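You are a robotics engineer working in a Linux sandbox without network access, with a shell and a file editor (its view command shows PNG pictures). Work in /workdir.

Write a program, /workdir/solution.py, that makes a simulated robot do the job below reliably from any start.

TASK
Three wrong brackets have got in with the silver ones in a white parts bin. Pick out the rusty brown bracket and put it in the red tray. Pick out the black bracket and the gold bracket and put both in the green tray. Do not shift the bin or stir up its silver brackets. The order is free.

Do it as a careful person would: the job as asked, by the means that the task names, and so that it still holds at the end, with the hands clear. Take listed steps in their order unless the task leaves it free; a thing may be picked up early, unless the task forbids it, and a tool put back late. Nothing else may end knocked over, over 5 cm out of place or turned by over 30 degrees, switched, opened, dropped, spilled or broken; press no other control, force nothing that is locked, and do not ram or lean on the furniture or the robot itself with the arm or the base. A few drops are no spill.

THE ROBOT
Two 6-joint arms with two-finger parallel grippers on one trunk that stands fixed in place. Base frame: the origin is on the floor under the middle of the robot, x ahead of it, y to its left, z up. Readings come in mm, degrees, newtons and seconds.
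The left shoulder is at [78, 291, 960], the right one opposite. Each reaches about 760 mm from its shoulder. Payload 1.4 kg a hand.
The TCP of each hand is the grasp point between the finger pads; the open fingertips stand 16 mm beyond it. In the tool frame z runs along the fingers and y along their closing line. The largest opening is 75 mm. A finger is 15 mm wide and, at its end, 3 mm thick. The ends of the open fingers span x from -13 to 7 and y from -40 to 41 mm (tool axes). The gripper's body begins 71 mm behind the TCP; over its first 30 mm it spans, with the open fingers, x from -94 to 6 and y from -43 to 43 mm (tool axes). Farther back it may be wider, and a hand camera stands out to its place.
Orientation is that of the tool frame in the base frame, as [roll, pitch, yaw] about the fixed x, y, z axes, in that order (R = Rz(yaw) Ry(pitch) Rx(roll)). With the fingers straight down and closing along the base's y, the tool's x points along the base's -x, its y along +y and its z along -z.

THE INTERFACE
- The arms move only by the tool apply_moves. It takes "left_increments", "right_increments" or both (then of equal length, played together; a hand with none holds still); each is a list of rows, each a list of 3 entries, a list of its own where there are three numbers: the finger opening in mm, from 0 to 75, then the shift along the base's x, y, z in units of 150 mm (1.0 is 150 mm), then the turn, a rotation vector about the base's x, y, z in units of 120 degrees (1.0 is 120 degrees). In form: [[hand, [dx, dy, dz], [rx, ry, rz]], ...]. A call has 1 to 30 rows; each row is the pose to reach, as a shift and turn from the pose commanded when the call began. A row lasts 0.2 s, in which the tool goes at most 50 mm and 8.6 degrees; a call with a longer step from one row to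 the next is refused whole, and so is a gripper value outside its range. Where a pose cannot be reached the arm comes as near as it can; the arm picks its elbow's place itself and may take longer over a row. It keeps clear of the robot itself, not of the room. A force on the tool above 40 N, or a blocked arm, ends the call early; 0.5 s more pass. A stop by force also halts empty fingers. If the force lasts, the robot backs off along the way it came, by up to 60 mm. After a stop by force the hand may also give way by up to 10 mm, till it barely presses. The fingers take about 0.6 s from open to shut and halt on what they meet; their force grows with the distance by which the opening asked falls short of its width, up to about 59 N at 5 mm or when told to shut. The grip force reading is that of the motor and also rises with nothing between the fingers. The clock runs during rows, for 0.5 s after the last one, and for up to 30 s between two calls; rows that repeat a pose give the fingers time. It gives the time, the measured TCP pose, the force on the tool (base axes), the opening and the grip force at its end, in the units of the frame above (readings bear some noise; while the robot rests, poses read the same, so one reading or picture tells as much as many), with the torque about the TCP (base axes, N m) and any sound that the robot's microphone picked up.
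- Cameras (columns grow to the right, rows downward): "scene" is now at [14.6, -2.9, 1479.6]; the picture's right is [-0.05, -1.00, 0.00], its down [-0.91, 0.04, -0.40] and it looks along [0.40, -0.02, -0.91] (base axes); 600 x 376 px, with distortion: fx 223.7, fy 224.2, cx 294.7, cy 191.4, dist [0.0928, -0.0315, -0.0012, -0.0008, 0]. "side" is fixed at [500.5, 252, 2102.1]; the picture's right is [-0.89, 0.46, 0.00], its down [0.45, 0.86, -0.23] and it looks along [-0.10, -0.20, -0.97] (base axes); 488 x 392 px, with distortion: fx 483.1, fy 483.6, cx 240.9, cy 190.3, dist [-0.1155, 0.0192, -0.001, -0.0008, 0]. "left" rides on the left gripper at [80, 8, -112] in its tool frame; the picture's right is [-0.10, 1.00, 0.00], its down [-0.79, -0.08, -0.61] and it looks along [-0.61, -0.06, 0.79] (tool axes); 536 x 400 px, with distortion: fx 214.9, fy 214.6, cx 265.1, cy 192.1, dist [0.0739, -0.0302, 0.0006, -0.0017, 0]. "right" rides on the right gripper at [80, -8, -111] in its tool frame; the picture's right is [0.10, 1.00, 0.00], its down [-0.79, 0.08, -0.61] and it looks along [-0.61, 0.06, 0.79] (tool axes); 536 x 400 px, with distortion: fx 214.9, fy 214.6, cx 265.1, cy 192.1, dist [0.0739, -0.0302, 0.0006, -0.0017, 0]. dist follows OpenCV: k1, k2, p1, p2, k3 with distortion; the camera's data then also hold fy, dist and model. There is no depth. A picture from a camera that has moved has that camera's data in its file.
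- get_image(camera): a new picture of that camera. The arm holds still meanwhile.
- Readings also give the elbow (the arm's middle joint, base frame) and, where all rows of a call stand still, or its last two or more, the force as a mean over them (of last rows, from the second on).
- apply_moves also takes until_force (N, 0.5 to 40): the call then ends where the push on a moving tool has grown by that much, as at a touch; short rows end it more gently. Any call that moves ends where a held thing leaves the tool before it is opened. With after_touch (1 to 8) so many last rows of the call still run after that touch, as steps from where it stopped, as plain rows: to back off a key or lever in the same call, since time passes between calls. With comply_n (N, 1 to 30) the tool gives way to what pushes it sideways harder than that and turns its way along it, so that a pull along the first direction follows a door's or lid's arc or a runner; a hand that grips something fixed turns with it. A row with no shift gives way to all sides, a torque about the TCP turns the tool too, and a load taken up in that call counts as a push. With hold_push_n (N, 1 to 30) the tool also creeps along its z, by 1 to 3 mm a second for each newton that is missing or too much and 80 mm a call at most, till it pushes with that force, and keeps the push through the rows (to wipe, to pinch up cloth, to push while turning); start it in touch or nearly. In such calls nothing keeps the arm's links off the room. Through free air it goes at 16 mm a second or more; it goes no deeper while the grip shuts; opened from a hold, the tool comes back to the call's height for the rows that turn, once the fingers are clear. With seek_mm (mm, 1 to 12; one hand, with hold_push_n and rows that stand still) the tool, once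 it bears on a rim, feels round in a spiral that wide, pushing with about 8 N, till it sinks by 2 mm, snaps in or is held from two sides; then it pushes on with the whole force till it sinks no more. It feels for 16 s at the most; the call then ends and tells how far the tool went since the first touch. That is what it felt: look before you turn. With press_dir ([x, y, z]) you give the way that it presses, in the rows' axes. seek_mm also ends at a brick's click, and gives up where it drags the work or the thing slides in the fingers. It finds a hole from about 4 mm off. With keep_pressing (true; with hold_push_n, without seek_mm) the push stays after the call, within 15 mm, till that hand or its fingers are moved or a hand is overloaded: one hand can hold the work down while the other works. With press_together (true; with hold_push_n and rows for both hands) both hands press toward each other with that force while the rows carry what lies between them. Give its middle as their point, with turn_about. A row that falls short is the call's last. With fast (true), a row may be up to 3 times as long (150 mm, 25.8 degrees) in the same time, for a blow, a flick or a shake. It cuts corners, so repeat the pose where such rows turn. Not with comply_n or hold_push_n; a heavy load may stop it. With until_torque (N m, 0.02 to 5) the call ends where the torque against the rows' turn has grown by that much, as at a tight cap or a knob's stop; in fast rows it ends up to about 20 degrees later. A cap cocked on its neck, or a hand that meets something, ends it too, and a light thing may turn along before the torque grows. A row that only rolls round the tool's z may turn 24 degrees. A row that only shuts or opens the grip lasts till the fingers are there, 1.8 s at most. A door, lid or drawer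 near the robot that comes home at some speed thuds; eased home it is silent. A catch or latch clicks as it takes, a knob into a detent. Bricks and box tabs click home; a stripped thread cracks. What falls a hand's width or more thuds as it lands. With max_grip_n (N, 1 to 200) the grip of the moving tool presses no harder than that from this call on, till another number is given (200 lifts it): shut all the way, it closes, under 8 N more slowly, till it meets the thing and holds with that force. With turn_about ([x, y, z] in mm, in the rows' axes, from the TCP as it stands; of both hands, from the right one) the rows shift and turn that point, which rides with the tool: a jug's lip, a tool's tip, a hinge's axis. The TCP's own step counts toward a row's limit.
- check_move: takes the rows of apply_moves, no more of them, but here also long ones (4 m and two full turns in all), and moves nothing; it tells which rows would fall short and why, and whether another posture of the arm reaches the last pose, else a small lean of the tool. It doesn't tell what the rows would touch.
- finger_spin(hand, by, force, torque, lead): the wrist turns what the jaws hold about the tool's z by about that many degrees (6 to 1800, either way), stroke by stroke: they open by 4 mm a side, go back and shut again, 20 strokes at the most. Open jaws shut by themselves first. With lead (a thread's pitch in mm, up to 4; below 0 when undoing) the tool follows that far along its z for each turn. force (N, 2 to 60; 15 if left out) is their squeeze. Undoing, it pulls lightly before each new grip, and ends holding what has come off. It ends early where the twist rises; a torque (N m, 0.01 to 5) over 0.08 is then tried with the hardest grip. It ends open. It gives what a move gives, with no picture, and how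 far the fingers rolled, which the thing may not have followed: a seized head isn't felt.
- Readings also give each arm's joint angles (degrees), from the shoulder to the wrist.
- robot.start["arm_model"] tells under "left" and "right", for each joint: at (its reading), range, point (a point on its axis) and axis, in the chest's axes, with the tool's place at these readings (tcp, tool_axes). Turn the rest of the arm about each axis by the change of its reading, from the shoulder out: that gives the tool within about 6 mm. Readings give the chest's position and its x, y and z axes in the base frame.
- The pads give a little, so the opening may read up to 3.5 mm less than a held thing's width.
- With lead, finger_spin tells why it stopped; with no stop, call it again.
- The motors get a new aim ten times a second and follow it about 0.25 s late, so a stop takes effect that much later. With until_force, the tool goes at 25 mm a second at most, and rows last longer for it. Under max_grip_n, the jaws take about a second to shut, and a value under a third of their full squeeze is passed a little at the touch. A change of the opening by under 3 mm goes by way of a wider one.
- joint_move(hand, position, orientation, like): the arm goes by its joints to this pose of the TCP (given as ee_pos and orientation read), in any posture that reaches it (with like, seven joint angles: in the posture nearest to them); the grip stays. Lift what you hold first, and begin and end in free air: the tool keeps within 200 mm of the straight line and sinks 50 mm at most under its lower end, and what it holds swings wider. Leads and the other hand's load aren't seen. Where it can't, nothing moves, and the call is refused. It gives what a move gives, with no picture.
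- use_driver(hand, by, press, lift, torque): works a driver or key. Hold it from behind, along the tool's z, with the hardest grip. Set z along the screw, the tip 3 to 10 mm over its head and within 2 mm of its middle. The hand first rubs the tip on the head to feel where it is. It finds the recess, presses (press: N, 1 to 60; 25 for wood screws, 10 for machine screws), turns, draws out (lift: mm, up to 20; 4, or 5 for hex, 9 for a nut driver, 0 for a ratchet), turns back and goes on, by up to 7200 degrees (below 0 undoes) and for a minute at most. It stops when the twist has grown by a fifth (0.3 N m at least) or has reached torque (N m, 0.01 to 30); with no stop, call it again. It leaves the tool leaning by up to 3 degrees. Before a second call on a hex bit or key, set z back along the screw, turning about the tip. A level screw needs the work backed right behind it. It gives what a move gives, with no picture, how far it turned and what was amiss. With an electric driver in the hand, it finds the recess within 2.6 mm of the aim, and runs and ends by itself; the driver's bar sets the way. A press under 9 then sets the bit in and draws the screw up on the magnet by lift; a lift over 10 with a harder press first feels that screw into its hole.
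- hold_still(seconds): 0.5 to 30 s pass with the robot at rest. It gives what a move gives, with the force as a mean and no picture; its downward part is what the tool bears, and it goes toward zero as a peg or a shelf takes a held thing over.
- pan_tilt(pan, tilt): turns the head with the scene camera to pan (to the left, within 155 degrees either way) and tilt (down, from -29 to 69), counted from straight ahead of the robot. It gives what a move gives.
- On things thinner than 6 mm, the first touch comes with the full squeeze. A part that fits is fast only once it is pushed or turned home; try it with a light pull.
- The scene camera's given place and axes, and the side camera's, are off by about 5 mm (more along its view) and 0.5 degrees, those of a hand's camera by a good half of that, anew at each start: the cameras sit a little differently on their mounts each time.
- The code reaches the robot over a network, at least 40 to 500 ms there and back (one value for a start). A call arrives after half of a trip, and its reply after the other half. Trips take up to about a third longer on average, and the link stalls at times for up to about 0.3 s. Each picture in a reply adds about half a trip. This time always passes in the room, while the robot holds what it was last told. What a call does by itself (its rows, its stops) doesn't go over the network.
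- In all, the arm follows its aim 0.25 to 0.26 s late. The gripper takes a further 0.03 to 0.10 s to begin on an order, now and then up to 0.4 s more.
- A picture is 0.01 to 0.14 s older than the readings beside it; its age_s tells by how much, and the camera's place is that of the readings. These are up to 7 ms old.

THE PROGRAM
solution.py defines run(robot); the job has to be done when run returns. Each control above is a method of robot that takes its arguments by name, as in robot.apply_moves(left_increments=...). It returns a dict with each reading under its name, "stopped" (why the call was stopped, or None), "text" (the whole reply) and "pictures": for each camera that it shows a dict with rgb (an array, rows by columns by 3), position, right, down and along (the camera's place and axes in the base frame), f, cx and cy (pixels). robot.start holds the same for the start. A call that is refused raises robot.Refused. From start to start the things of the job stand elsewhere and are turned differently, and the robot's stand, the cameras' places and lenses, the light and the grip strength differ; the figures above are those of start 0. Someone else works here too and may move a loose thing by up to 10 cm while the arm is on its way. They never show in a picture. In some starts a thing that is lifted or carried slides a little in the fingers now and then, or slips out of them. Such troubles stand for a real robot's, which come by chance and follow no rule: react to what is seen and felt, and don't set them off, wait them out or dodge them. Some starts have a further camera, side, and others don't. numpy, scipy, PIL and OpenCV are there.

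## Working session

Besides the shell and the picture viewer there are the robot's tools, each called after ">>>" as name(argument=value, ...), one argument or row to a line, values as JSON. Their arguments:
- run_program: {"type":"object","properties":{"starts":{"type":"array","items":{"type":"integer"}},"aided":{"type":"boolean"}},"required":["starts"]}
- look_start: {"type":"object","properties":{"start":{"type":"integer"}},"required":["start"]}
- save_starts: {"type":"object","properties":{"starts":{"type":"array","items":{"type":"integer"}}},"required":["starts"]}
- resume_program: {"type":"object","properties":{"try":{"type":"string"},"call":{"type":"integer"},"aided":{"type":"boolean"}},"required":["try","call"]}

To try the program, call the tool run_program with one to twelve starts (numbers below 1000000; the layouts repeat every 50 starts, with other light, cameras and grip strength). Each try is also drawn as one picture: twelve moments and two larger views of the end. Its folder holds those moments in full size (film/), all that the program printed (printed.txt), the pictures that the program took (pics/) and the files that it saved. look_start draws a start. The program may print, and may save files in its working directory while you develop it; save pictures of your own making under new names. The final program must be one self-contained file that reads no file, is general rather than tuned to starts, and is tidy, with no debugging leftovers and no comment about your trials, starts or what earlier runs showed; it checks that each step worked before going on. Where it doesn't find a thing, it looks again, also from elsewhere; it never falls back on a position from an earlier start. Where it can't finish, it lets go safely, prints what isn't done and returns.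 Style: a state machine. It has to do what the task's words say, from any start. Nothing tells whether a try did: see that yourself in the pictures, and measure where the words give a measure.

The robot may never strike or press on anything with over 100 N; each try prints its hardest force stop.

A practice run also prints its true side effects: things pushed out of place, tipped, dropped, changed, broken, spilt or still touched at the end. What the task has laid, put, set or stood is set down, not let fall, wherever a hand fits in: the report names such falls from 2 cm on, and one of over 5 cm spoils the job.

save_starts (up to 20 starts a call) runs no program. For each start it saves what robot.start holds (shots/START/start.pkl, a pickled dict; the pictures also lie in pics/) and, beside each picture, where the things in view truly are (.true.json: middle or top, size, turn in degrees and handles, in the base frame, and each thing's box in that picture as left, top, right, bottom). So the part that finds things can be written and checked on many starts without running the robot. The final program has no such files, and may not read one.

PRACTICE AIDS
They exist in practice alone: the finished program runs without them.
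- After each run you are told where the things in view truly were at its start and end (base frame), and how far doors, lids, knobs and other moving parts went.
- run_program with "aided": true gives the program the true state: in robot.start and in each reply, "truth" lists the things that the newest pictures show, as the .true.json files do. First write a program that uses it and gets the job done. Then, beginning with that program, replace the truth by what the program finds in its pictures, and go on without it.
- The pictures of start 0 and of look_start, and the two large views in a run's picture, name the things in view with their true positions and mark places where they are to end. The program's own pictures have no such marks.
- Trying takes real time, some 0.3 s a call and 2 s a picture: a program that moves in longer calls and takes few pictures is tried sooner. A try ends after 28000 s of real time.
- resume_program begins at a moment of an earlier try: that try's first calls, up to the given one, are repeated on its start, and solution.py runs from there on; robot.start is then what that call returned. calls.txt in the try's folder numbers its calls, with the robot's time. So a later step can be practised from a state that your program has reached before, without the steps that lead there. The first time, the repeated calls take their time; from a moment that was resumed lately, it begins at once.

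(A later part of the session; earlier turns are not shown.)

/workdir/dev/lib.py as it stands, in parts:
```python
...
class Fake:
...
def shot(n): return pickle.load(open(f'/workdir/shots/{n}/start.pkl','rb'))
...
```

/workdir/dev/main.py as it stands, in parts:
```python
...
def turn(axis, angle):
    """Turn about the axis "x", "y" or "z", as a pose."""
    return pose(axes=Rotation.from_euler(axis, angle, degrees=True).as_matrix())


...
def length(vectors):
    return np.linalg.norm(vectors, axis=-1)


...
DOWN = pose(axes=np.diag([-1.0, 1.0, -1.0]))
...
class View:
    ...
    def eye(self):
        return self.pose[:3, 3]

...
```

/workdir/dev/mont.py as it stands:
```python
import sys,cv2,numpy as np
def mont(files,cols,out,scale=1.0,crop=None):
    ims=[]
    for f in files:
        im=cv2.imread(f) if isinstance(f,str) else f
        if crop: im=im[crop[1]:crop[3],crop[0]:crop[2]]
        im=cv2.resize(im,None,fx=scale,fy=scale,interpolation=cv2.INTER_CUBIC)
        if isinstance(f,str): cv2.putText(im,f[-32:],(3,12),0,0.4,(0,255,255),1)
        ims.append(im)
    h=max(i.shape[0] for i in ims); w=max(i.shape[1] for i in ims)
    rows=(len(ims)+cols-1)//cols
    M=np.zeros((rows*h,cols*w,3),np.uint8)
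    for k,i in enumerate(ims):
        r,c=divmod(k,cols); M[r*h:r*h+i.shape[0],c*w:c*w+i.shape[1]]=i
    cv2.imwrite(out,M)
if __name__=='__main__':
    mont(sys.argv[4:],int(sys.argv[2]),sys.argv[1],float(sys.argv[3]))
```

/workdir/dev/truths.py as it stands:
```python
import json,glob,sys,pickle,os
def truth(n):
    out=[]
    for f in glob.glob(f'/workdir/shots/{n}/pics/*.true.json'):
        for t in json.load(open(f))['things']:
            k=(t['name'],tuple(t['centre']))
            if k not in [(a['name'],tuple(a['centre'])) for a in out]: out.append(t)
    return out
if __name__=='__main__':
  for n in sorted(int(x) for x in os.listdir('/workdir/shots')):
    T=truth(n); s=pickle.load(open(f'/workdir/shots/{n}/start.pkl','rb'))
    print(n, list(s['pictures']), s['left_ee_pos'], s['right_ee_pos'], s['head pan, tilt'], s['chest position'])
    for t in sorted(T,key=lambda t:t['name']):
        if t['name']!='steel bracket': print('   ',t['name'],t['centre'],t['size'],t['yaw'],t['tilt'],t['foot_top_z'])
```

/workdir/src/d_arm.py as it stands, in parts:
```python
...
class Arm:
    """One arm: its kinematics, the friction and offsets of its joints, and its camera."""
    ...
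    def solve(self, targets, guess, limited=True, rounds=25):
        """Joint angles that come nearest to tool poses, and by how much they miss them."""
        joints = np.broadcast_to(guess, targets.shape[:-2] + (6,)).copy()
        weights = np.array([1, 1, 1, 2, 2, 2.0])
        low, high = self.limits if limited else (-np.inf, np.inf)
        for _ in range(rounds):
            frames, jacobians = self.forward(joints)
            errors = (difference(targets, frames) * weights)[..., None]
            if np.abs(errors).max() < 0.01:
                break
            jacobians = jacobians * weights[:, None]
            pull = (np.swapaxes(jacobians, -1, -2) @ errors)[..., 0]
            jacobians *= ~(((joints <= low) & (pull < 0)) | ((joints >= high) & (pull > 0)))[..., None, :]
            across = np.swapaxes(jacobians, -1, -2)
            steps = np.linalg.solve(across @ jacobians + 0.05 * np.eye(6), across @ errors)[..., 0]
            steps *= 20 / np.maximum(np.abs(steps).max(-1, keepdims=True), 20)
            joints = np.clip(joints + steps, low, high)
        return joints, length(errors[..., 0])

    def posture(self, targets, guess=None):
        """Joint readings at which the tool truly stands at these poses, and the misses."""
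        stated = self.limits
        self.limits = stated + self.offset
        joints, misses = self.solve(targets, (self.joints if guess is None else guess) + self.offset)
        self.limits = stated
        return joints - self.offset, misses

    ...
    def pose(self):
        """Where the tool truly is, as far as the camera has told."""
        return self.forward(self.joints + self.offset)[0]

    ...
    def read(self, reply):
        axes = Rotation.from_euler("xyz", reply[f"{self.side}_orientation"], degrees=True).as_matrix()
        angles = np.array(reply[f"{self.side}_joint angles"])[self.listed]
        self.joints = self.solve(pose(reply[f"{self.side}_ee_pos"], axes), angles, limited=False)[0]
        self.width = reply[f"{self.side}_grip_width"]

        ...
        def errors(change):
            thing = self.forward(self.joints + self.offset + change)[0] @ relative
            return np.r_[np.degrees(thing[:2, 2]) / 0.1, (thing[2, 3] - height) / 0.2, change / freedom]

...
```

```bash
cd /workdir; cat dev/t2.py; python dev/t2.py 2>&1 | head -70
```

```text
import sys; sys.path.insert(0,'/workdir/dev')
from truths import *
for n in sorted(int(x) for x in os.listdir('/workdir/shots')):
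    T=truth(n); s=pickle.load(open(f'/workdir/shots/{n}/start.pkl','rb'))
    D={t['name']:t for t in T}
    f=lambda k: (D[k]['centre'],D[k]['yaw']) if k in D else None
    b=D['white parts bin']['centre']
    rel=lambda k: ([D[k]['centre'][i]-b[i] for i in range(3)],D[k]['yaw']) if k in D else None
    print(n,'side' in s['pictures'],'bin',f('white parts bin'),'G',f('pass tray'),'R',f('reject tray'),rel('rusty bracket'),rel('black bracket'),rel('yellow zinc bracket'), set(D)-{'white parts bin','pass tray','reject tray','rusty bracket','black bracket','yellow zinc bracket','steel bracket'})
0 True bin ([450.0, 20.0, 813.0], -90.0) G ([391.0, 257.0, 794.0], 125.0) R ([428.0, -223.0, 794.0], 8.0) ([-24.0, 27.0, 11.0], 0.0) ([-24.0, 0.0, 11.0], 0.0) ([-24.0, -27.0, 11.0], 0.0) set()
1 True bin ([450.0, 70.0, 813.0], -90.0) G ([466.0, 313.0, 794.0], -46.0) R ([511.0, -165.0, 794.0], 83.0) ([-24.0, 27.0, 11.0], 0.0) ([-24.0, 0.0, 11.0], 0.0) ([-24.0, -27.0, 11.0], 0.0) set()
2 True bin ([500.0, -30.0, 813.0], -90.0) G ([529.0, 153.0, 794.0], 12.0) R ([491.0, -188.0, 794.0], 51.0) ([-24.0, 27.0, 11.0], 0.0) ([-24.0, 0.0, 11.0], 0.0) ([-24.0, -27.0, 11.0], 0.0) set()
3 True bin ([450.0, 70.0, 813.0], -90.0) G ([439.0, 355.0, 794.0], 162.0) R ([390.0, -174.0, 794.0], 156.0) ([-24.0, 27.0, 11.0], 0.0) ([-24.0, 0.0, 11.0], 0.0) ([-24.0, -27.0, 11.0], 0.0) set()
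4 True bin ([450.0, 20.0, 813.0], -90.0) G ([379.0, 201.0, 794.0], -144.0) R ([479.0, -135.0, 794.0], -130.0) ([-24.0, 27.0, 11.0], 0.0) ([-24.0, 0.0, 11.0], 0.0) ([-24.0, -27.0, 11.0], 0.0) set()
5 True bin ([550.0, 20.0, 813.0], -90.0) G ([642.0, 174.0, 794.0], -35.0) R ([448.0, -213.0, 794.0], -150.0) ([-24.0, 27.0, 11.0], 0.0) ([-24.0, 0.0, 11.0], 0.0) ([-24.0, -27.0, 11.0], 0.0) set()
6 True bin ([450.0, 20.0, 813.0], -90.0) G ([470.0, 308.0, 794.0], 102.0) R ([437.0, -139.0, 794.0], -73.0) ([-24.0, 27.0, 11.0], 0.0) ([-24.0, 0.0, 11.0], 0.0) ([-24.0, -27.0, 11.0], 0.0) set()
7 True bin ([500.0, 20.0, 813.0], -90.0) G ([494.0, 182.0, 794.0], -174.0) R ([461.0, -119.0, 794.0], -101.0) ([-24.0, 27.0, 11.0], 0.0) ([-24.0, 0.0, 11.0], 0.0) ([-24.0, -27.0, 11.0], 0.0) set()
8 True bin ([550.0, 20.0, 813.0], -90.0) G ([471.0, 257.0, 794.0], 136.0) R ([474.0, -217.0, 794.0], -113.0) ([-24.0, 27.0, 11.0], 0.0) ([-24.0, 0.0, 11.0], 0.0) ([-24.0, -27.0, 11.0], 0.0) set()
9 True bin ([450.0, 70.0, 813.0], -90.0) G ([474.0, 277.0, 794.0], -167.0) R ([517.0, -186.0, 794.0], 112.0) ([-24.0, 27.0, 11.0], 0.0) ([-24.0, 0.0, 11.0], 0.0) ([-24.0, -27.0, 11.0], 0.0) set()
10 True bin ([550.0, 20.0, 813.0], -90.0) G ([536.0, 272.0, 794.0], 178.0) R ([466.0, -232.0, 794.0], 113.0) ([-24.0, 27.0, 11.0], 0.0) ([-24.0, 0.0, 11.0], 0.0) ([-24.0, -27.0, 11.0], 0.0) set()
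11 True bin ([450.0, 20.0, 813.0], -90.0) G ([473.0, 290.0, 794.0], 110.0) R ([495.0, -135.0, 794.0], -76.0) ([-24.0, 27.0, 11.0], 0.0) ([-24.0, 0.0, 11.0], 0.0) ([-24.0, -27.0, 11.0], 0.0) set()
12 True bin ([450.0, 70.0, 813.0], -90.0) G ([423.0, 289.0, 794.0], 112.0) R ([493.0, -125.0, 794.0], 21.0) ([-24.0, 27.0, 11.0], 0.0) ([-24.0, 0.0, 11.0], 0.0) ([-24.0, -27.0, 11.0], 0.0) set()
13 True bin ([500.0, 20.0, 813.0], -90.0) G ([552.0, 163.0, 794.0], -86.0) R ([460.0, -170.0, 794.0], 40.0) ([-24.0, 27.0, 11.0], 0.0) ([-24.0, 0.0, 11.0], 0.0) ([-24.0, -27.0, 11.0], 0.0) set()
14 True bin ([450.0, -30.0, 813.0], -90.0) G ([563.0, 113.0, 794.0], -43.0) R ([458.0, -242.0, 794.0], 90.0) ([-24.0, 27.0, 11.0], 0.0) ([-24.0, 0.0, 11.0], 0.0) ([-24.0, -27.0, 11.0], 0.0) set()
15 True bin ([500.0, 70.0, 813.0], -90.0) G ([563.0, 270.0, 794.0], 68.0) R ([453.0, -74.0, 794.0], -115.0) ([-24.0, 27.0, 11.0], 0.0) ([-24.0, 0.0, 11.0], 0.0) ([-24.0, -27.0, 11.0], 0.0) set()
16 True bin ([450.0, 70.0, 813.0], -90.0) G ([401.0, 321.0, 794.0], 2.0) R ([537.0, -88.0, 794.0], 127.0) ([-24.0, 27.0, 11.0], 0.0) ([-24.0, 0.0, 11.0], 0.0) ([-24.0, -27.0, 11.0], 0.0) set()
17 True bin ([500.0, -30.0, 813.0], -90.0) G ([517.0, 120.0, 794.0], -47.0) R ([434.0, -252.0, 794.0], 48.0) ([-24.0, 27.0, 11.0], 0.0) ([-24.0, 0.0, 11.0], 0.0) ([-24.0, -27.0, 11.0], 0.0) set()
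18 True bin ([500.0, -30.0, 813.0], -90.0) G ([434.0, 174.0, 794.0], -1.0) R ([446.0, -211.0, 794.0], 124.0) ([-24.0, 27.0, 11.0], 0.0) ([-24.0, 0.0, 11.0], 0.0) ([-24.0, -27.0, 11.0], 0.0) set()
19 True bin ([450.0, 20.0, 813.0], -90.0) G ([481.0, 247.0, 794.0], 6.0) R ([498.0, -259.0, 794.0], 173.0) ([-24.0, 27.0, 11.0], 0.0) ([-24.0, 0.0, 11.0], 0.0) ([-24.0, -27.0, 11.0], 0.0) set()
20 True bin ([450.0, 20.0, 813.0], -90.0) G ([501.0, 253.0, 794.0], 32.0) R ([362.0, -201.0, 794.0], 145.0) ([-24.0, 27.0, 11.0], 0.0) ([-24.0, 0.0, 11.0], 0.0) ([-24.0, -27.0, 11.0], 0.0) set()
21 True bin ([450.0, 20.0, 813.0], -90.0) G ([359.0, 172.0, 794.0], -30.0) R ([432.0, -196.0, 794.0], -37.0) ([-24.0, 27.0, 11.0], 0.0) ([-24.0, 0.0, 11.0], 0.0) ([-24.0, -27.0, 11.0], 0.0) set()
22 True bin ([400.0, 20.0, 813.0], -90.0) G ([411.0, 211.0, 794.0], 41.0) R ([473.0, -183.0, 794.0], -26.0) ([-24.0, 27.0, 11.0], 0.0) ([-24.0, 0.0, 11.0], 0.0) ([-24.0, -27.0, 11.0], 0.0) set()
23 True bin ([450.0, 20.0, 813.0], -90.0) G ([397.0, 228.0, 794.0], -6.0) R ([434.0, -147.0, 794.0], -172.0) ([-24.0, 27.0, 11.0], 0.0) ([-24.0, 0.0, 11.0], 0.0) ([-24.0, -27.0, 11.0], 0.0) set()
24 True bin ([450.0, 20.0, 813.0], -90.0) G ([342.0, 258.0, 794.0], -173.0) R ([566.0, -203.0, 794.0], -7.0) ([-24.0, 27.0, 11.0], 0.0) ([-24.0, 0.0, 11.0], 0.0) ([-24.0, -27.0, 11.0], 0.0) set()
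25 True bin ([450.0, 20.0, 813.0], -90.0) G ([355.0, 175.0, 794.0], 18.0) R ([504.0, -188.0, 794.0], -56.0) ([-24.0, 27.0, 11.0], 0.0) ([-24.0, 0.0, 11.0], 0.0) ([-24.0, -27.0, 11.0], 0.0) set()
26 True bin ([450.0, 70.0, 813.0], -90.0) G ([406.0, 311.0, 794.0], 53.0) R ([360.0, -89.0, 794.0], -164.0) ([-24.0, 27.0, 11.0], 0.0) ([-24.0, 0.0, 11.0], 0.0) ([-24.0, -27.0, 11.0], 0.0) set()
27 True bin ([500.0, 70.0, 813.0], -90.0) G ([413.0, 273.0, 794.0], -130.0) R ([459.0, -188.0, 794.0], -166.0) ([-24.0, 27.0, 11.0], 0.0) ([-24.0, 0.0, 11.0], 0.0) ([-24.0, -27.0, 11.0], 0.0) set()
28 True bin ([304.0, 332.0, 813.0], -45.0) G ([136.0, 537.0, 794.0], -118.0) R ([409.0, 93.0, 794.0], 132.0) ([-36.0, 2.0, 11.0], 45.0) ([-17.0, -17.0, 11.0], 45.0) ([2.0, -36.0, 11.0], 45.0) set()
29 True bin ([450.0, 20.0, 813.0], -90.0) G ([478.0, 270.0, 794.0], 98.0) R ([392.0, -160.0, 794.0], 70.0) ([-24.0, 27.0, 11.0], 0.0) ([-24.0, 0.0, 11.0], 0.0) ([-24.0, -27.0, 11.0], 0.0) set()
30 True bin ([450.0, 20.0, 813.0], -90.0) G ([386.0, 165.0, 794.0], -67.0) R ([393.0, -242.0, 794.0], 100.0) ([-24.0, 27.0, 11.0], 0.0) ([-24.0, 0.0, 11.0], 0.0) ([-24.0, -27.0, 11.0], 0.0) set()
31 True bin ([450.0, 20.0, 813.0], -90.0) G ([512.0, 217.0, 794.0], -52.0) R ([380.0, -209.0, 794.0], -64.0) ([-24.0, 27.0, 11.0], 0.0) ([-24.0, 0.0, 11.0], 0.0) ([-24.0, -27.0, 11.0], 0.0) set()
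32 True bin ([450.0, -30.0, 813.0], -90.0) G ([507.0, 190.0, 794.0], 115.0) R ([370.0, -204.0, 794.0], 108.0) ([-24.0, 27.0, 11.0], 0.0) ([-24.0, 0.0, 11.0], 0.0) ([-24.0, -27.0, 11.0], 0.0) set()
33 True bin ([400.0, 20.0, 813.0], -90.0) G ([431.0, 298.0, 794.0], 38.0) R ([489.0, -203.0, 794.0], 1.0) ([-24.0, 27.0, 11.0], 0.0) ([-24.0, 0.0, 11.0], 0.0) ([-24.0, -27.0, 11.0], 0.0) set()
34 True bin ([500.0, -30.0, 813.0], -90.0) G ([522.0, 152.0, 794.0], -146.0) R ([496.0, -262.0, 794.0], -62.0) ([-24.0, 27.0, 11.0], 0.0) ([-24.0, 0.0, 11.0], 0.0) ([-24.0, -27.0, 11.0], 0.0) set()
35 True bin ([450.0, 70.0, 813.0], -90.0) G ([384.0, 214.0, 794.0], -107.0) R ([428.0, -143.0, 794.0], 91.0) ([-24.0, 27.0, 11.0], 0.0) ([-24.0, 0.0, 11.0], 0.0) ([-24.0, -27.0, 11.0], 0.0) set()
36 True bin ([450.0, 20.0, 813.0], -90.0) G ([507.0, 235.0, 794.0], 94.0) R ([392.0, -241.0, 794.0], -171.0) ([-24.0, 27.0, 11.0], 0.0) ([-24.0, 0.0, 11.0], 0.0) ([-24.0, -27.0, 11.0], 0.0) set()
37 True bin ([400.0, 20.0, 813.0], -90.0) G ([385.0, 279.0, 794.0], 30.0) R ([305.0, -116.0, 794.0], 155.0) ([-24.0, 27.0, 11.0], 0.0) ([-24.0, 0.0, 11.0], 0.0) ([-24.0, -27.0, 11.0], 0.0) set()
38 True bin ([400.0, -30.0, 813.0], -90.0) G ([453.0, 127.0, 794.0], 52.0) R ([495.0, -192.0, 794.0], -105.0) ([-24.0, 27.0, 11.0], 0.0) ([-24.0, 0.0, 11.0], 0.0) ([-24.0, -27.0, 11.0], 0.0) set()
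39 True bin ([332.0, -304.0, 813.0], -135.0) G ([429.0, -90.0, 794.0], 68.0) R ([209.0, -499.0, 794.0], -16.0) ([3.0, 36.0, 11.0], -45.0) ([-17.0, 17.0, 11.0], -45.0) ([-36.0, -2.0, 11.0], -45.0) set()
40 True bin ([450.0, 20.0, 813.0], -90.0) G ([486.0, 214.0, 794.0], -38.0) R ([350.0, -147.0, 794.0], -143.0) ([-24.0, 27.0, 11.0], 0.0) ([-24.0, 0.0, 11.0], 0.0) ([-24.0, -27.0, 11.0], 0.0) set()
41 True bin ([500.0, 20.0, 813.0], -90.0) G ([449.0, 249.0, 794.0], 91.0) R ([398.0, -206.0, 794.0], 132.0) ([-24.0, 27.0, 11.0], 0.0) ([-24.0, 0.0, 11.0], 0.0) ([-24.0, -27.0, 11.0], 0.0) set()
42 True bin ([450.0, 20.0, 813.0], -90.0) G ([390.0, 226.0, 794.0], -100.0) R ([555.0, -195.0, 794.0], -66.0) ([-24.0, 27.0, 11.0], 0.0) ([-24.0, 0.0, 11.0], 0.0) ([-24.0, -27.0, 11.0], 0.0) set()
43 True bin ([500.0, 70.0, 813.0], -90.0) G ([524.0, 304.0, 794.0], 5.0) R ([488.0, -122.0, 794.0], 118.0) ([-24.0, 27.0, 11.0], 0.0) ([-24.0, 0.0, 11.0], 0.0) ([-24.0, -27.0, 11.0], 0.0) set()
44 True bin ([400.0, 70.0, 813.0], -90.0) G ([459.0, 212.0, 794.0], 67.0) R ([312.0, -167.0, 794.0], -113.0) ([-24.0, 27.0, 11.0], 0.0) ([-24.0, 0.0, 11.0], 0.0) ([-24.0, -27.0, 11.0], 0.0) set()
45 True bin ([500.0, 20.0, 813.0], -90.0) G ([549.0, 215.0, 794.0], 148.0) R ([423.0, -138.0, 794.0], -75.0) ([-24.0, 27.0, 11.0], 0.0) ([-24.0, 0.0, 11.0], 0.0) ([-24.0, -27.0, 11.0], 0.0) set()
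46 True bin ([500.0, 20.0, 813.0], -90.0) G ([429.0, 175.0, 794.0], 75.0) R ([458.0, -153.0, 794.0], 56.0) ([-24.0, 27.0, 11.0], 0.0) ([-24.0, 0.0, 11.0], 0.0) ([-24.0, -27.0, 11.0], 0.0) set()
47 True bin ([450.0, 20.0, 813.0], -90.0) G ([401.0, 228.0, 794.0], -28.0) R ([392.0, -120.0, 794.0], 149.0) ([-24.0, 27.0, 11.0], 0.0) ([-24.0, 0.0, 11.0], 0.0) ([-24.0, -27.0, 11.0], 0.0) set()
48 True bin ([450.0, 20.0, 813.0], -90.0) G ([500.0, 247.0, 794.0], -140.0) R ([451.0, -205.0, 794.0], -151.0) ([-24.0, 27.0, 11.0], 0.0) ([-24.0, 0.0, 11.0], 0.0) ([-24.0, -27.0, 11.0], 0.0) set()
49 True bin ([450.0, -30.0, 813.0], -90.0) G ([357.0, 168.0, 794.0], -133.0) R ([469.0, -257.0, 794.0], 0.0) ([-24.0, 27.0, 11.0], 0.0) ([-24.0, 0.0, 11.0], 0.0) ([-24.0, -27.0, 11.0], 0.0) set()
50 True bin ([450.0, 20.0, 813.0], -90.0) G ([391.0, 257.0, 794.0], 125.0) R ([428.0, -223.0, 794.0], 9.0) ([-24.0, 27.0, 11.0], 0.0) ([-24.0, 0.0, 11.0], 0.0) ([-24.0, -27.0, 11.0], 0.0) set()
51 True bin ([450.0, 70.0, 813.0], -90.0) G ([466.0, 313.0, 794.0], -46.0) R ([511.0, -165.0, 794.0], 83.0) ([-24.0, 27.0, 11.0], 0.0) ([-24.0, 0.0, 11.0], 0.0) ([-24.0, -27.0, 11.0], 0.0) set()
52 True bin ([500.0, -30.0, 813.0], -90.0) G ([529.0, 153.0, 794.0], 12.0) R ([491.0, -188.0, 794.0], 51.0) ([-24.0, 27.0, 11.0], 0.0) ([-24.0, 0.0, 11.0], 0.0) ([-24.0, -27.0, 11.0], 0.0) set()
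53 True bin ([450.0, 70.0, 813.0], -90.0) G ([439.0, 355.0, 794.0], 162.0) R ([390.0, -174.0, 794.0], 156.0) ([-24.0, 27.0, 11.0], 0.0) ([-24.0, 0.0, 11.0], 0.0) ([-24.0, -27.0, 11.0], 0.0) set()
54 True bin ([450.0, 20.0, 813.0], -90.0) G ([379.0, 201.0, 794.0], -144.0) R ([479.0, -135.0, 794.0], -129.0) ([-24.0, 27.0, 11.0], 0.0) ([-24.0, 0.0, 11.0], 0.0) ([-24.0, -27.0, 11.0], 0.0) set()
55 True bin ([550.0, 20.0, 813.0], -90.0) G ([642.0, 174.0, 794.0], -35.0) R ([448.0, -213.0, 794.0], -150.0) ([-24.0, 27.0, 11.0], 0.0) ([-24.0, 0.0, 11.0], 0.0) ([-24.0, -27.0, 11.0], 0.0) set()
56 True bin ([450.0, 20.0, 813.0], -90.0) G ([470.0, 308.0, 794.0], 102.0) R ([437.0, -139.0, 794.0], -73.0) ([-24.0, 27.0, 11.0], 0.0) ([-24.0, 0.0, 11.0], 0.0) ([-24.0, -27.0, 11.0], 0.0) set()
57 True bin ([500.0, 20.0, 813.0], -90.0) G ([494.0, 182.0, 794.0], -174.0) R ([461.0, -119.0, 794.0], -101.0) ([-24.0, 27.0, 11.0], 0.0) ([-24.0, 0.0, 11.0], 0.0) ([-24.0, -27.0, 11.0], 0.0) set()
58 True bin ([550.0, 20.0, 813.0], -90.0) G ([471.0, 257.0, 794.0], 136.0) R ([474.0, -217.0, 794.0], -113.0) ([-24.0, 27.0, 11.0], 0.0) ([-24.0, 0.0, 11.0], 0.0) ([-24.0, -27.0, 11.0], 0.0) set()
59 True bin ([450.0, 70.0, 813.0], -90.0) G ([474.0, 277.0, 794.0], -167.0) R ([517.0, -186.0, 794.0], 112.0) ([-24.0, 27.0, 11.0], 0.0) ([-24.0, 0.0, 11.0], 0.0) ([-24.0, -27.0, 11.0], 0.0) set()
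```

```bash
cd /workdir; cat > dev/t11.py <<'E'
from lib import *
s=shot(7); a=Arm(Fake(s),'right')
print(a.limits)
for tilt in (20,25,30,35,40,45):
  for z in (825,860,900,933):
    T=pose((521,47,z))@turn('y',-tilt)@DOWN
    q,m=a.posture(T,a.rest); q2,m2=a.solve(T,a.rest,limited=False,rounds=80)
    print(tilt,z,q,round(float(m),2),'| free',q2,round(float(m2),2))
T=pose((521,47,911))@turn('y',-30)@DOWN
q=a.rest
for k in range(40):
    q,m=a.solve(T,q,rounds=1); print(q,m)
E
python dev/t11.py
```

```text
[[-138.00  -78.00   24.00  -81.00   12.00 -110.00]
 [ 163.00  108.00  165.00   81.00  168.00  110.00]]
20 825 [ 37.90  72.39  24.00  64.16 102.03  35.84] 92.15 | free [ 37.90  78.35  13.75  68.19 102.05  35.81] 8.0
20 860 [ 37.89  67.80  24.00  67.62 102.00  35.72] 124.21 | free [ 37.91  69.64  23.93  66.24 102.06  35.78] 14.0
20 900 [ 37.88  63.40  24.00  69.45 101.95  35.45] 122.8 | free [ 37.91  65.72  23.35  69.16 102.05  35.61] 20.0
20 933 [ 37.88  59.89  24.00  70.46 101.91  35.19] 120.93 | free [ 37.91  73.29   0.81  81.67 102.02  35.34] 25.66
25 825 [ 38.86  73.39  24.00  61.87 105.35  36.01] 18.37 | free [ 38.86  78.43  13.75  67.45 105.36  36.06] 0.87
25 860 [ 38.85  69.64  24.00  63.99 105.30  35.75] 5.17 | free [ 38.86  74.65  13.75  69.63 105.31  35.81] 4.3
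25 900 [ 38.84  64.15  24.00  67.88 105.24  35.49] 102.55 | free [ 38.86  68.63  17.36  69.83 105.28  35.47] 9.51
25 933 [ 38.84  60.04  24.00  69.81 105.19  35.14] 122.77 | free [ 38.86  70.93   5.73  78.34 105.28  35.33] 17.53
30 825 [ 39.83  65.23  41.21  49.64 108.67  35.83] 0.01 | free [ 39.83  65.23  41.21  49.64 108.67  35.83] 0.01
30 860 [ 39.83  65.75  32.23  58.09 108.67  35.83] 0.01 | free [ 39.83  65.75  32.23  58.09 108.67  35.83] 0.01
30 900 [ 39.83  67.87  24.00  67.98 108.63  35.60] 3.27 | free [ 39.83  70.51  13.75  70.77 108.64  35.61] 2.21
30 933 [ 39.82  61.26  24.00  67.47 108.55  35.12] 81.07 | free [ 39.83  67.04  13.75  71.85 108.58  35.10] 7.23
35 825 [ 40.82  59.48  53.88  38.72 112.02  35.27] 0.0 | free [ 40.82  59.48  53.88  38.72 112.02  35.27] 0.0
35 860 [ 40.82  58.13  48.45  45.49 112.02  35.27] 0.01 | free [ 40.82  58.13  48.45  45.49 112.02  35.27] 0.01
35 900 [ 40.82  58.74  38.20  55.14 112.02  35.27] 0.01 | free [ 40.82  58.74  38.20  55.14 112.02  35.27] 0.01
35 933 [ 40.82  62.20  24.00  65.42 112.00  35.15] 0.94 | free [ 40.82  66.80  14.62  70.62 112.01  35.26] 0.09
40 825 [ 41.82  55.53  63.37  29.08 115.37  34.41] 0.01 | free [ 41.82  55.53  63.37  29.08 115.37  34.41] 0.01
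40 860 [ 41.82  53.39  59.24  35.34 115.37  34.41] 0.01 | free [ 41.82  53.39  59.24  35.34 115.37  34.41] 0.01
40 900 [ 41.82  52.31  52.10  43.56 115.37  34.41] 0.01 | free [ 41.82  52.31  52.10  43.56 115.37  34.41] 0.01
40 933 [ 41.82  53.08  43.17  51.72 115.37  34.41] 0.01 | free [ 41.82  53.08  43.17  51.72 115.37  34.41] 0.01
45 825 [ 42.81  52.65  71.19  19.88 118.71  33.21] 0.01 | free [ 42.81  52.65  71.19  19.88 118.71  33.21] 0.01
45 860 [ 42.81  49.96  67.87  25.90 118.71  33.22] 0.0 | free [ 42.81  49.96  67.87  25.90 118.71  33.22] 0.0
45 900 [ 42.81  47.98  62.20  33.55 118.71  33.22] 0.0 | free [ 42.81  47.98  62.20  33.55 118.71  33.22] 0.0
45 933 [ 42.81  47.47  55.60  40.66 118.71  33.21] 0.01 | free [ 42.81  47.47  55.60  40.66 118.71  33.21] 0.01
[39.79 29.45 73.56 65.91 99.19 39.68] 318.90911104103907
[ 39.84  46.62  53.56  60.18 105.54  37.95] 170.75549007915163
[ 39.83  59.45  33.56  62.55 108.39  36.02] 66.22573556001043
[ 39.83  65.81  24.00  67.85 108.62  35.53] 14.66253639881588
[ 39.83  64.27  24.00  65.63 108.60  35.37] 21.886240141843352
[ 39.83  67.91  24.00  69.83 108.62  35.47] 4.699824767897299
[ 39.83  64.07  24.00  65.97 108.60  35.40] 47.09999534818622
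[ 39.83  67.94  24.00  69.86 108.62  35.48] 5.274358222441569
[ 39.83  64.07  24.00  65.98 108.60  35.40] 47.40133542770407
[ 39.83  67.94  24.00  69.86 108.62  35.48] 5.288785776614368
[ 39.83  64.07  24.00  65.98 108.60  35.40] 47.40595523604666
[ 39.83  67.94  24.00  69.86 108.62  35.48] 5.289009624506429
[ 39.83  64.07  24.00  65.98 108.60  35.40] 47.40602574187688
[ 39.83  67.94  24.00  69.86 108.62  35.48] 5.289013041158719
[ 39.83  64.07  24.00  65.98 108.60  35.40] 47.406026817898905
[ 39.83  67.94  24.00  69.86 108.62  35.48] 5.2890130933016515
[ 39.83  64.07  24.00  65.98 108.60  35.40] 47.40602683431779
[ 39.83  67.94  24.00  69.86 108.62  35.48] 5.2890130940973705
[ 39.83  64.07  24.00  65.98 108.60  35.40] 47.40602683457012
[ 39.83  67.94  24.00  69.86 108.62  35.48] 5.28901309410957
[ 39.83  64.07  24.00  65.98 108.60  35.40] 47.40602683457264
[ 39.83  67.94  24.00  69.86 108.62  35.48] 5.289013094109666
[ 39.83  64.07  24.00  65.98 108.60  35.40] 47.406026834575165
[ 39.83  67.94  24.00  69.86 108.62  35.48] 5.289013094109705
[ 39.83  64.07  24.00  65.98 108.60  35.40] 47.40602683457644
[ 39.83  67.94  24.00  69.86 108.62  35.48] 5.289013094109777
[ 39.83  64.07  24.00  65.98 108.60  35.40] 47.40602683457927
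[ 39.83  67.94  24.00  69.86 108.62  35.48] 5.289013094109899
[ 39.83  64.07  24.00  65.98 108.60  35.40] 47.40602683457795
[ 39.83  67.94  24.00  69.86 108.62  35.48] 5.28901309410989
[ 39.83  64.07  24.00  65.98 108.60  35.40] 47.406026834579045
[ 39.83  67.94  24.00  69.86 108.62  35.48] 5.289013094109992
[ 39.83  64.07  24.00  65.98 108.60  35.40] 47.406026834576366
[ 39.83  67.94  24.00  69.86 108.62  35.48] 5.289013094109641
[ 39.83  64.07  24.00  65.98 108.60  35.40] 47.40602683456938
[ 39.83  67.94  24.00  69.86 108.62  35.48] 5.289013094109498
[ 39.83  64.07  24.00  65.98 108.60  35.40] 47.40602683457973
[ 39.83  67.94  24.00  69.86 108.62  35.48] 5.289013094110054
[ 39.83  64.07  24.00  65.98 108.60  35.40] 47.40602683457518
[ 39.83  67.94  24.00  69.86 108.62  35.48] 5.289013094109751
```

```bash
cd /workdir; python - <<'E'
import re
s=open('src/d_arm.py').read()
old=s[s.index("            jacobians = jacobians * weights[:, None]\n"):s.index("        return joints, length(errors[..., 0])")]
new='''            jacobians = jacobians * weights[:, None]
            steps, free = np.zeros(joints.shape), np.ones(joints.shape, bool)
            for _ in range(3):      # a joint that meets its limit stays there, and the others make up for it
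                usable = jacobians * free[..., None, :]
                across, left = np.swapaxes(usable, -1, -2), errors - jacobians @ (steps * ~free)[..., None]
                wanted = np.where(free, np.linalg.solve(across @ usable + 0.05 * np.eye(6), across @ left)[..., 0], steps)
                steps = np.clip(wanted, low - joints, high - joints)
                free &= steps == wanted
            joints += steps * 20 / np.maximum(np.abs(steps).max(-1, keepdims=True), 20)
'''
s=s.replace(old,new)
open('src/d_arm.py','w').write(s)
E
python dev/t11.py | head -40; cat dev/t7.py; cat dev/mont.py
```

```text
[[-138.00  -78.00   24.00  -81.00   12.00 -110.00]
 [ 163.00  108.00  165.00   81.00  168.00  110.00]]
20 825 [ 37.90  73.34  24.00  62.55 102.04  35.77] 8.88 | free [ 37.90  78.35  13.75  68.19 102.05  35.81] 8.0
20 860 [ 37.90  69.57  24.00  64.72 102.03  35.61] 12.34 | free [ 37.91  69.64  23.93  66.24 102.06  35.78] 14.0
20 900 [ 38.97  63.18  24.00  81.00 105.70  46.03] 63.03 | free [ 37.91  65.72  23.35  69.16 102.05  35.61] 20.0
20 933 [ 38.79  59.92  24.00  81.00 105.07  44.70] 60.49 | free [ 37.91  73.29   0.81  81.67 102.02  35.34] 25.66
25 825 [ 38.86  73.43  24.00  61.80 105.34  36.00] 1.74 | free [ 38.86  78.43  13.75  67.45 105.36  36.06] 0.87
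25 860 [ 38.85  69.64  24.00  63.99 105.30  35.75] 5.17 | free [ 38.86  74.65  13.75  69.63 105.31  35.81] 4.3
25 900 [ 38.86  65.37  24.00  65.89 105.26  35.38] 10.23 | free [ 38.86  68.63  17.36  69.83 105.28  35.47] 9.51
25 933 [ 40.04  59.93  24.00  81.00 109.05  46.13] 60.47 | free [ 38.86  70.93   5.73  78.34 105.28  35.33] 17.53
30 825 [ 39.83  65.23  41.21  49.64 108.67  35.83] 0.01 | free [ 39.83  65.23  41.21  49.64 108.67  35.83] 0.01
30 860 [ 39.83  65.75  32.23  58.09 108.67  35.83] 0.01 | free [ 39.83  65.75  32.23  58.09 108.67  35.83] 0.01
30 900 [ 39.83  65.49  24.00  65.13 108.62  35.52] 3.08 | free [ 39.83  70.51  13.75  70.77 108.64  35.61] 2.21
30 933 [ 39.83  62.02  24.00  66.21 108.56  35.01] 8.1 | free [ 39.83  67.04  13.75  71.85 108.58  35.10] 7.23
35 825 [ 40.82  59.48  53.88  38.72 112.02  35.27] 0.0 | free [ 40.82  59.48  53.88  38.72 112.02  35.27] 0.0
35 860 [ 40.82  58.13  48.45  45.49 112.02  35.27] 0.01 | free [ 40.82  58.13  48.45  45.49 112.02  35.27] 0.01
35 900 [ 40.82  58.74  38.20  55.14 112.02  35.27] 0.01 | free [ 40.82  58.74  38.20  55.14 112.02  35.27] 0.01
35 933 [ 40.82  62.20  24.00  65.42 112.00  35.15] 0.94 | free [ 40.82  66.80  14.62  70.62 112.01  35.26] 0.09
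40 825 [ 41.82  55.53  63.37  29.08 115.37  34.41] 0.01 | free [ 41.82  55.53  63.37  29.08 115.37  34.41] 0.01
40 860 [ 41.82  53.39  59.24  35.34 115.37  34.41] 0.01 | free [ 41.82  53.39  59.24  35.34 115.37  34.41] 0.01
40 900 [ 41.82  52.31  52.10  43.56 115.37  34.41] 0.01 | free [ 41.82  52.31  52.10  43.56 115.37  34.41] 0.01
40 933 [ 41.82  53.08  43.17  51.72 115.37  34.41] 0.01 | free [ 41.82  53.08  43.17  51.72 115.37  34.41] 0.01
45 825 [ 42.81  52.65  71.19  19.88 118.71  33.21] 0.01 | free [ 42.81  52.65  71.19  19.88 118.71  33.21] 0.01
45 860 [ 42.81  49.96  67.87  25.90 118.71  33.22] 0.0 | free [ 42.81  49.96  67.87  25.90 118.71  33.22] 0.0
45 900 [ 42.81  47.98  62.20  33.55 118.71  33.22] 0.0 | free [ 42.81  47.98  62.20  33.55 118.71  33.22] 0.0
45 933 [ 42.81  47.47  55.60  40.66 118.71  33.21] 0.01 | free [ 42.81  47.47  55.60  40.66 118.71  33.21] 0.01
[39.79 29.45 73.56 65.91 99.19 39.68] 318.90911104103907
[ 39.84  46.62  53.56  60.18 105.54  37.95] 170.7554900791517
[ 39.83  59.45  33.56  62.55 108.39  36.02] 66.22573556001052
[ 39.83  64.33  24.00  65.88 108.60  35.44] 14.66253639881562
[ 39.83  64.33  24.00  65.54 108.60  35.36] 4.924338592310702
[ 39.83  64.33  24.00  65.54 108.60  35.36] 4.662209092152041
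[ 39.83  64.33  24.00  65.54 108.60  35.36] 4.662201313575894
[ 39.83  64.33  24.00  65.54 108.60  35.36] 4.662201312207733
[ 39.83  64.33  24.00  65.54 108.60  35.36] 4.662201312206884
[ 39.83  64.33  24.00  65.54 108.60  35.36] 4.66220131220691
[ 39.83  64.33  24.00  65.54 108.60  35.36] 4.662201312206988
[ 39.83  64.33  24.00  65.54 108.60  35.36] 4.662201312207024
[ 39.83  64.33  24.00  65.54 108.60  35.36] 4.662201312206927
[ 39.83  64.33  24.00  65.54 108.60  35.36] 4.662201312207019
from lib import *
L=load(7)
st=set()
for i,e in enumerate(L):
    for t in e['r'].get('truth') or []:
        if t['name'] in('steel bracket','pass tray') and t['centre'][0]<600:
            k=(t['name'],tuple(t['centre']),t['yaw'])
            if k not in st: st.add(k); print(i,k)
ims=[]
for i in (7,9,12,20,29,31,60,64,112,115,119,123):
    e=L[i]; s=e['seen'][-1]; ims.append(draw(view_of(e),s['name'],s['frame'],2,str(i))[0:560,200:860])
mont(ims,3,'/workdir/view/a.png',.85)
import sys,cv2,numpy as np
def mont(files,cols,out,scale=1.0,crop=None):
    ims=[]
    for f in files:
        im=cv2.imread(f) if isinstance(f,str) else f
        if crop: im=im[crop[1]:crop[3],crop[0]:crop[2]]
        im=cv2.resize(im,None,fx=scale,fy=scale,interpolation=cv2.INTER_CUBIC)
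        if isinstance(f,str): cv2.putText(im,f[-32:],(3,12),0,0.4,(0,255,255),1)
        ims.append(im)
    h=max(i.shape[0] for i in ims); w=max(i.shape[1] for i in ims)
    rows=(len(ims)+cols-1)//cols
    M=np.zeros((rows*h,cols*w,3),np.uint8)
    for k,i in enumerate(ims):
        r,c=divmod(k,cols); M[r*h:r*h+i.shape[0],c*w:c*w+i.shape[1]]=i
    cv2.imwrite(out,M)
if __name__=='__main__':
    mont(sys.argv[4:],int(sys.argv[2]),sys.argv[1],float(sys.argv[3]))
```

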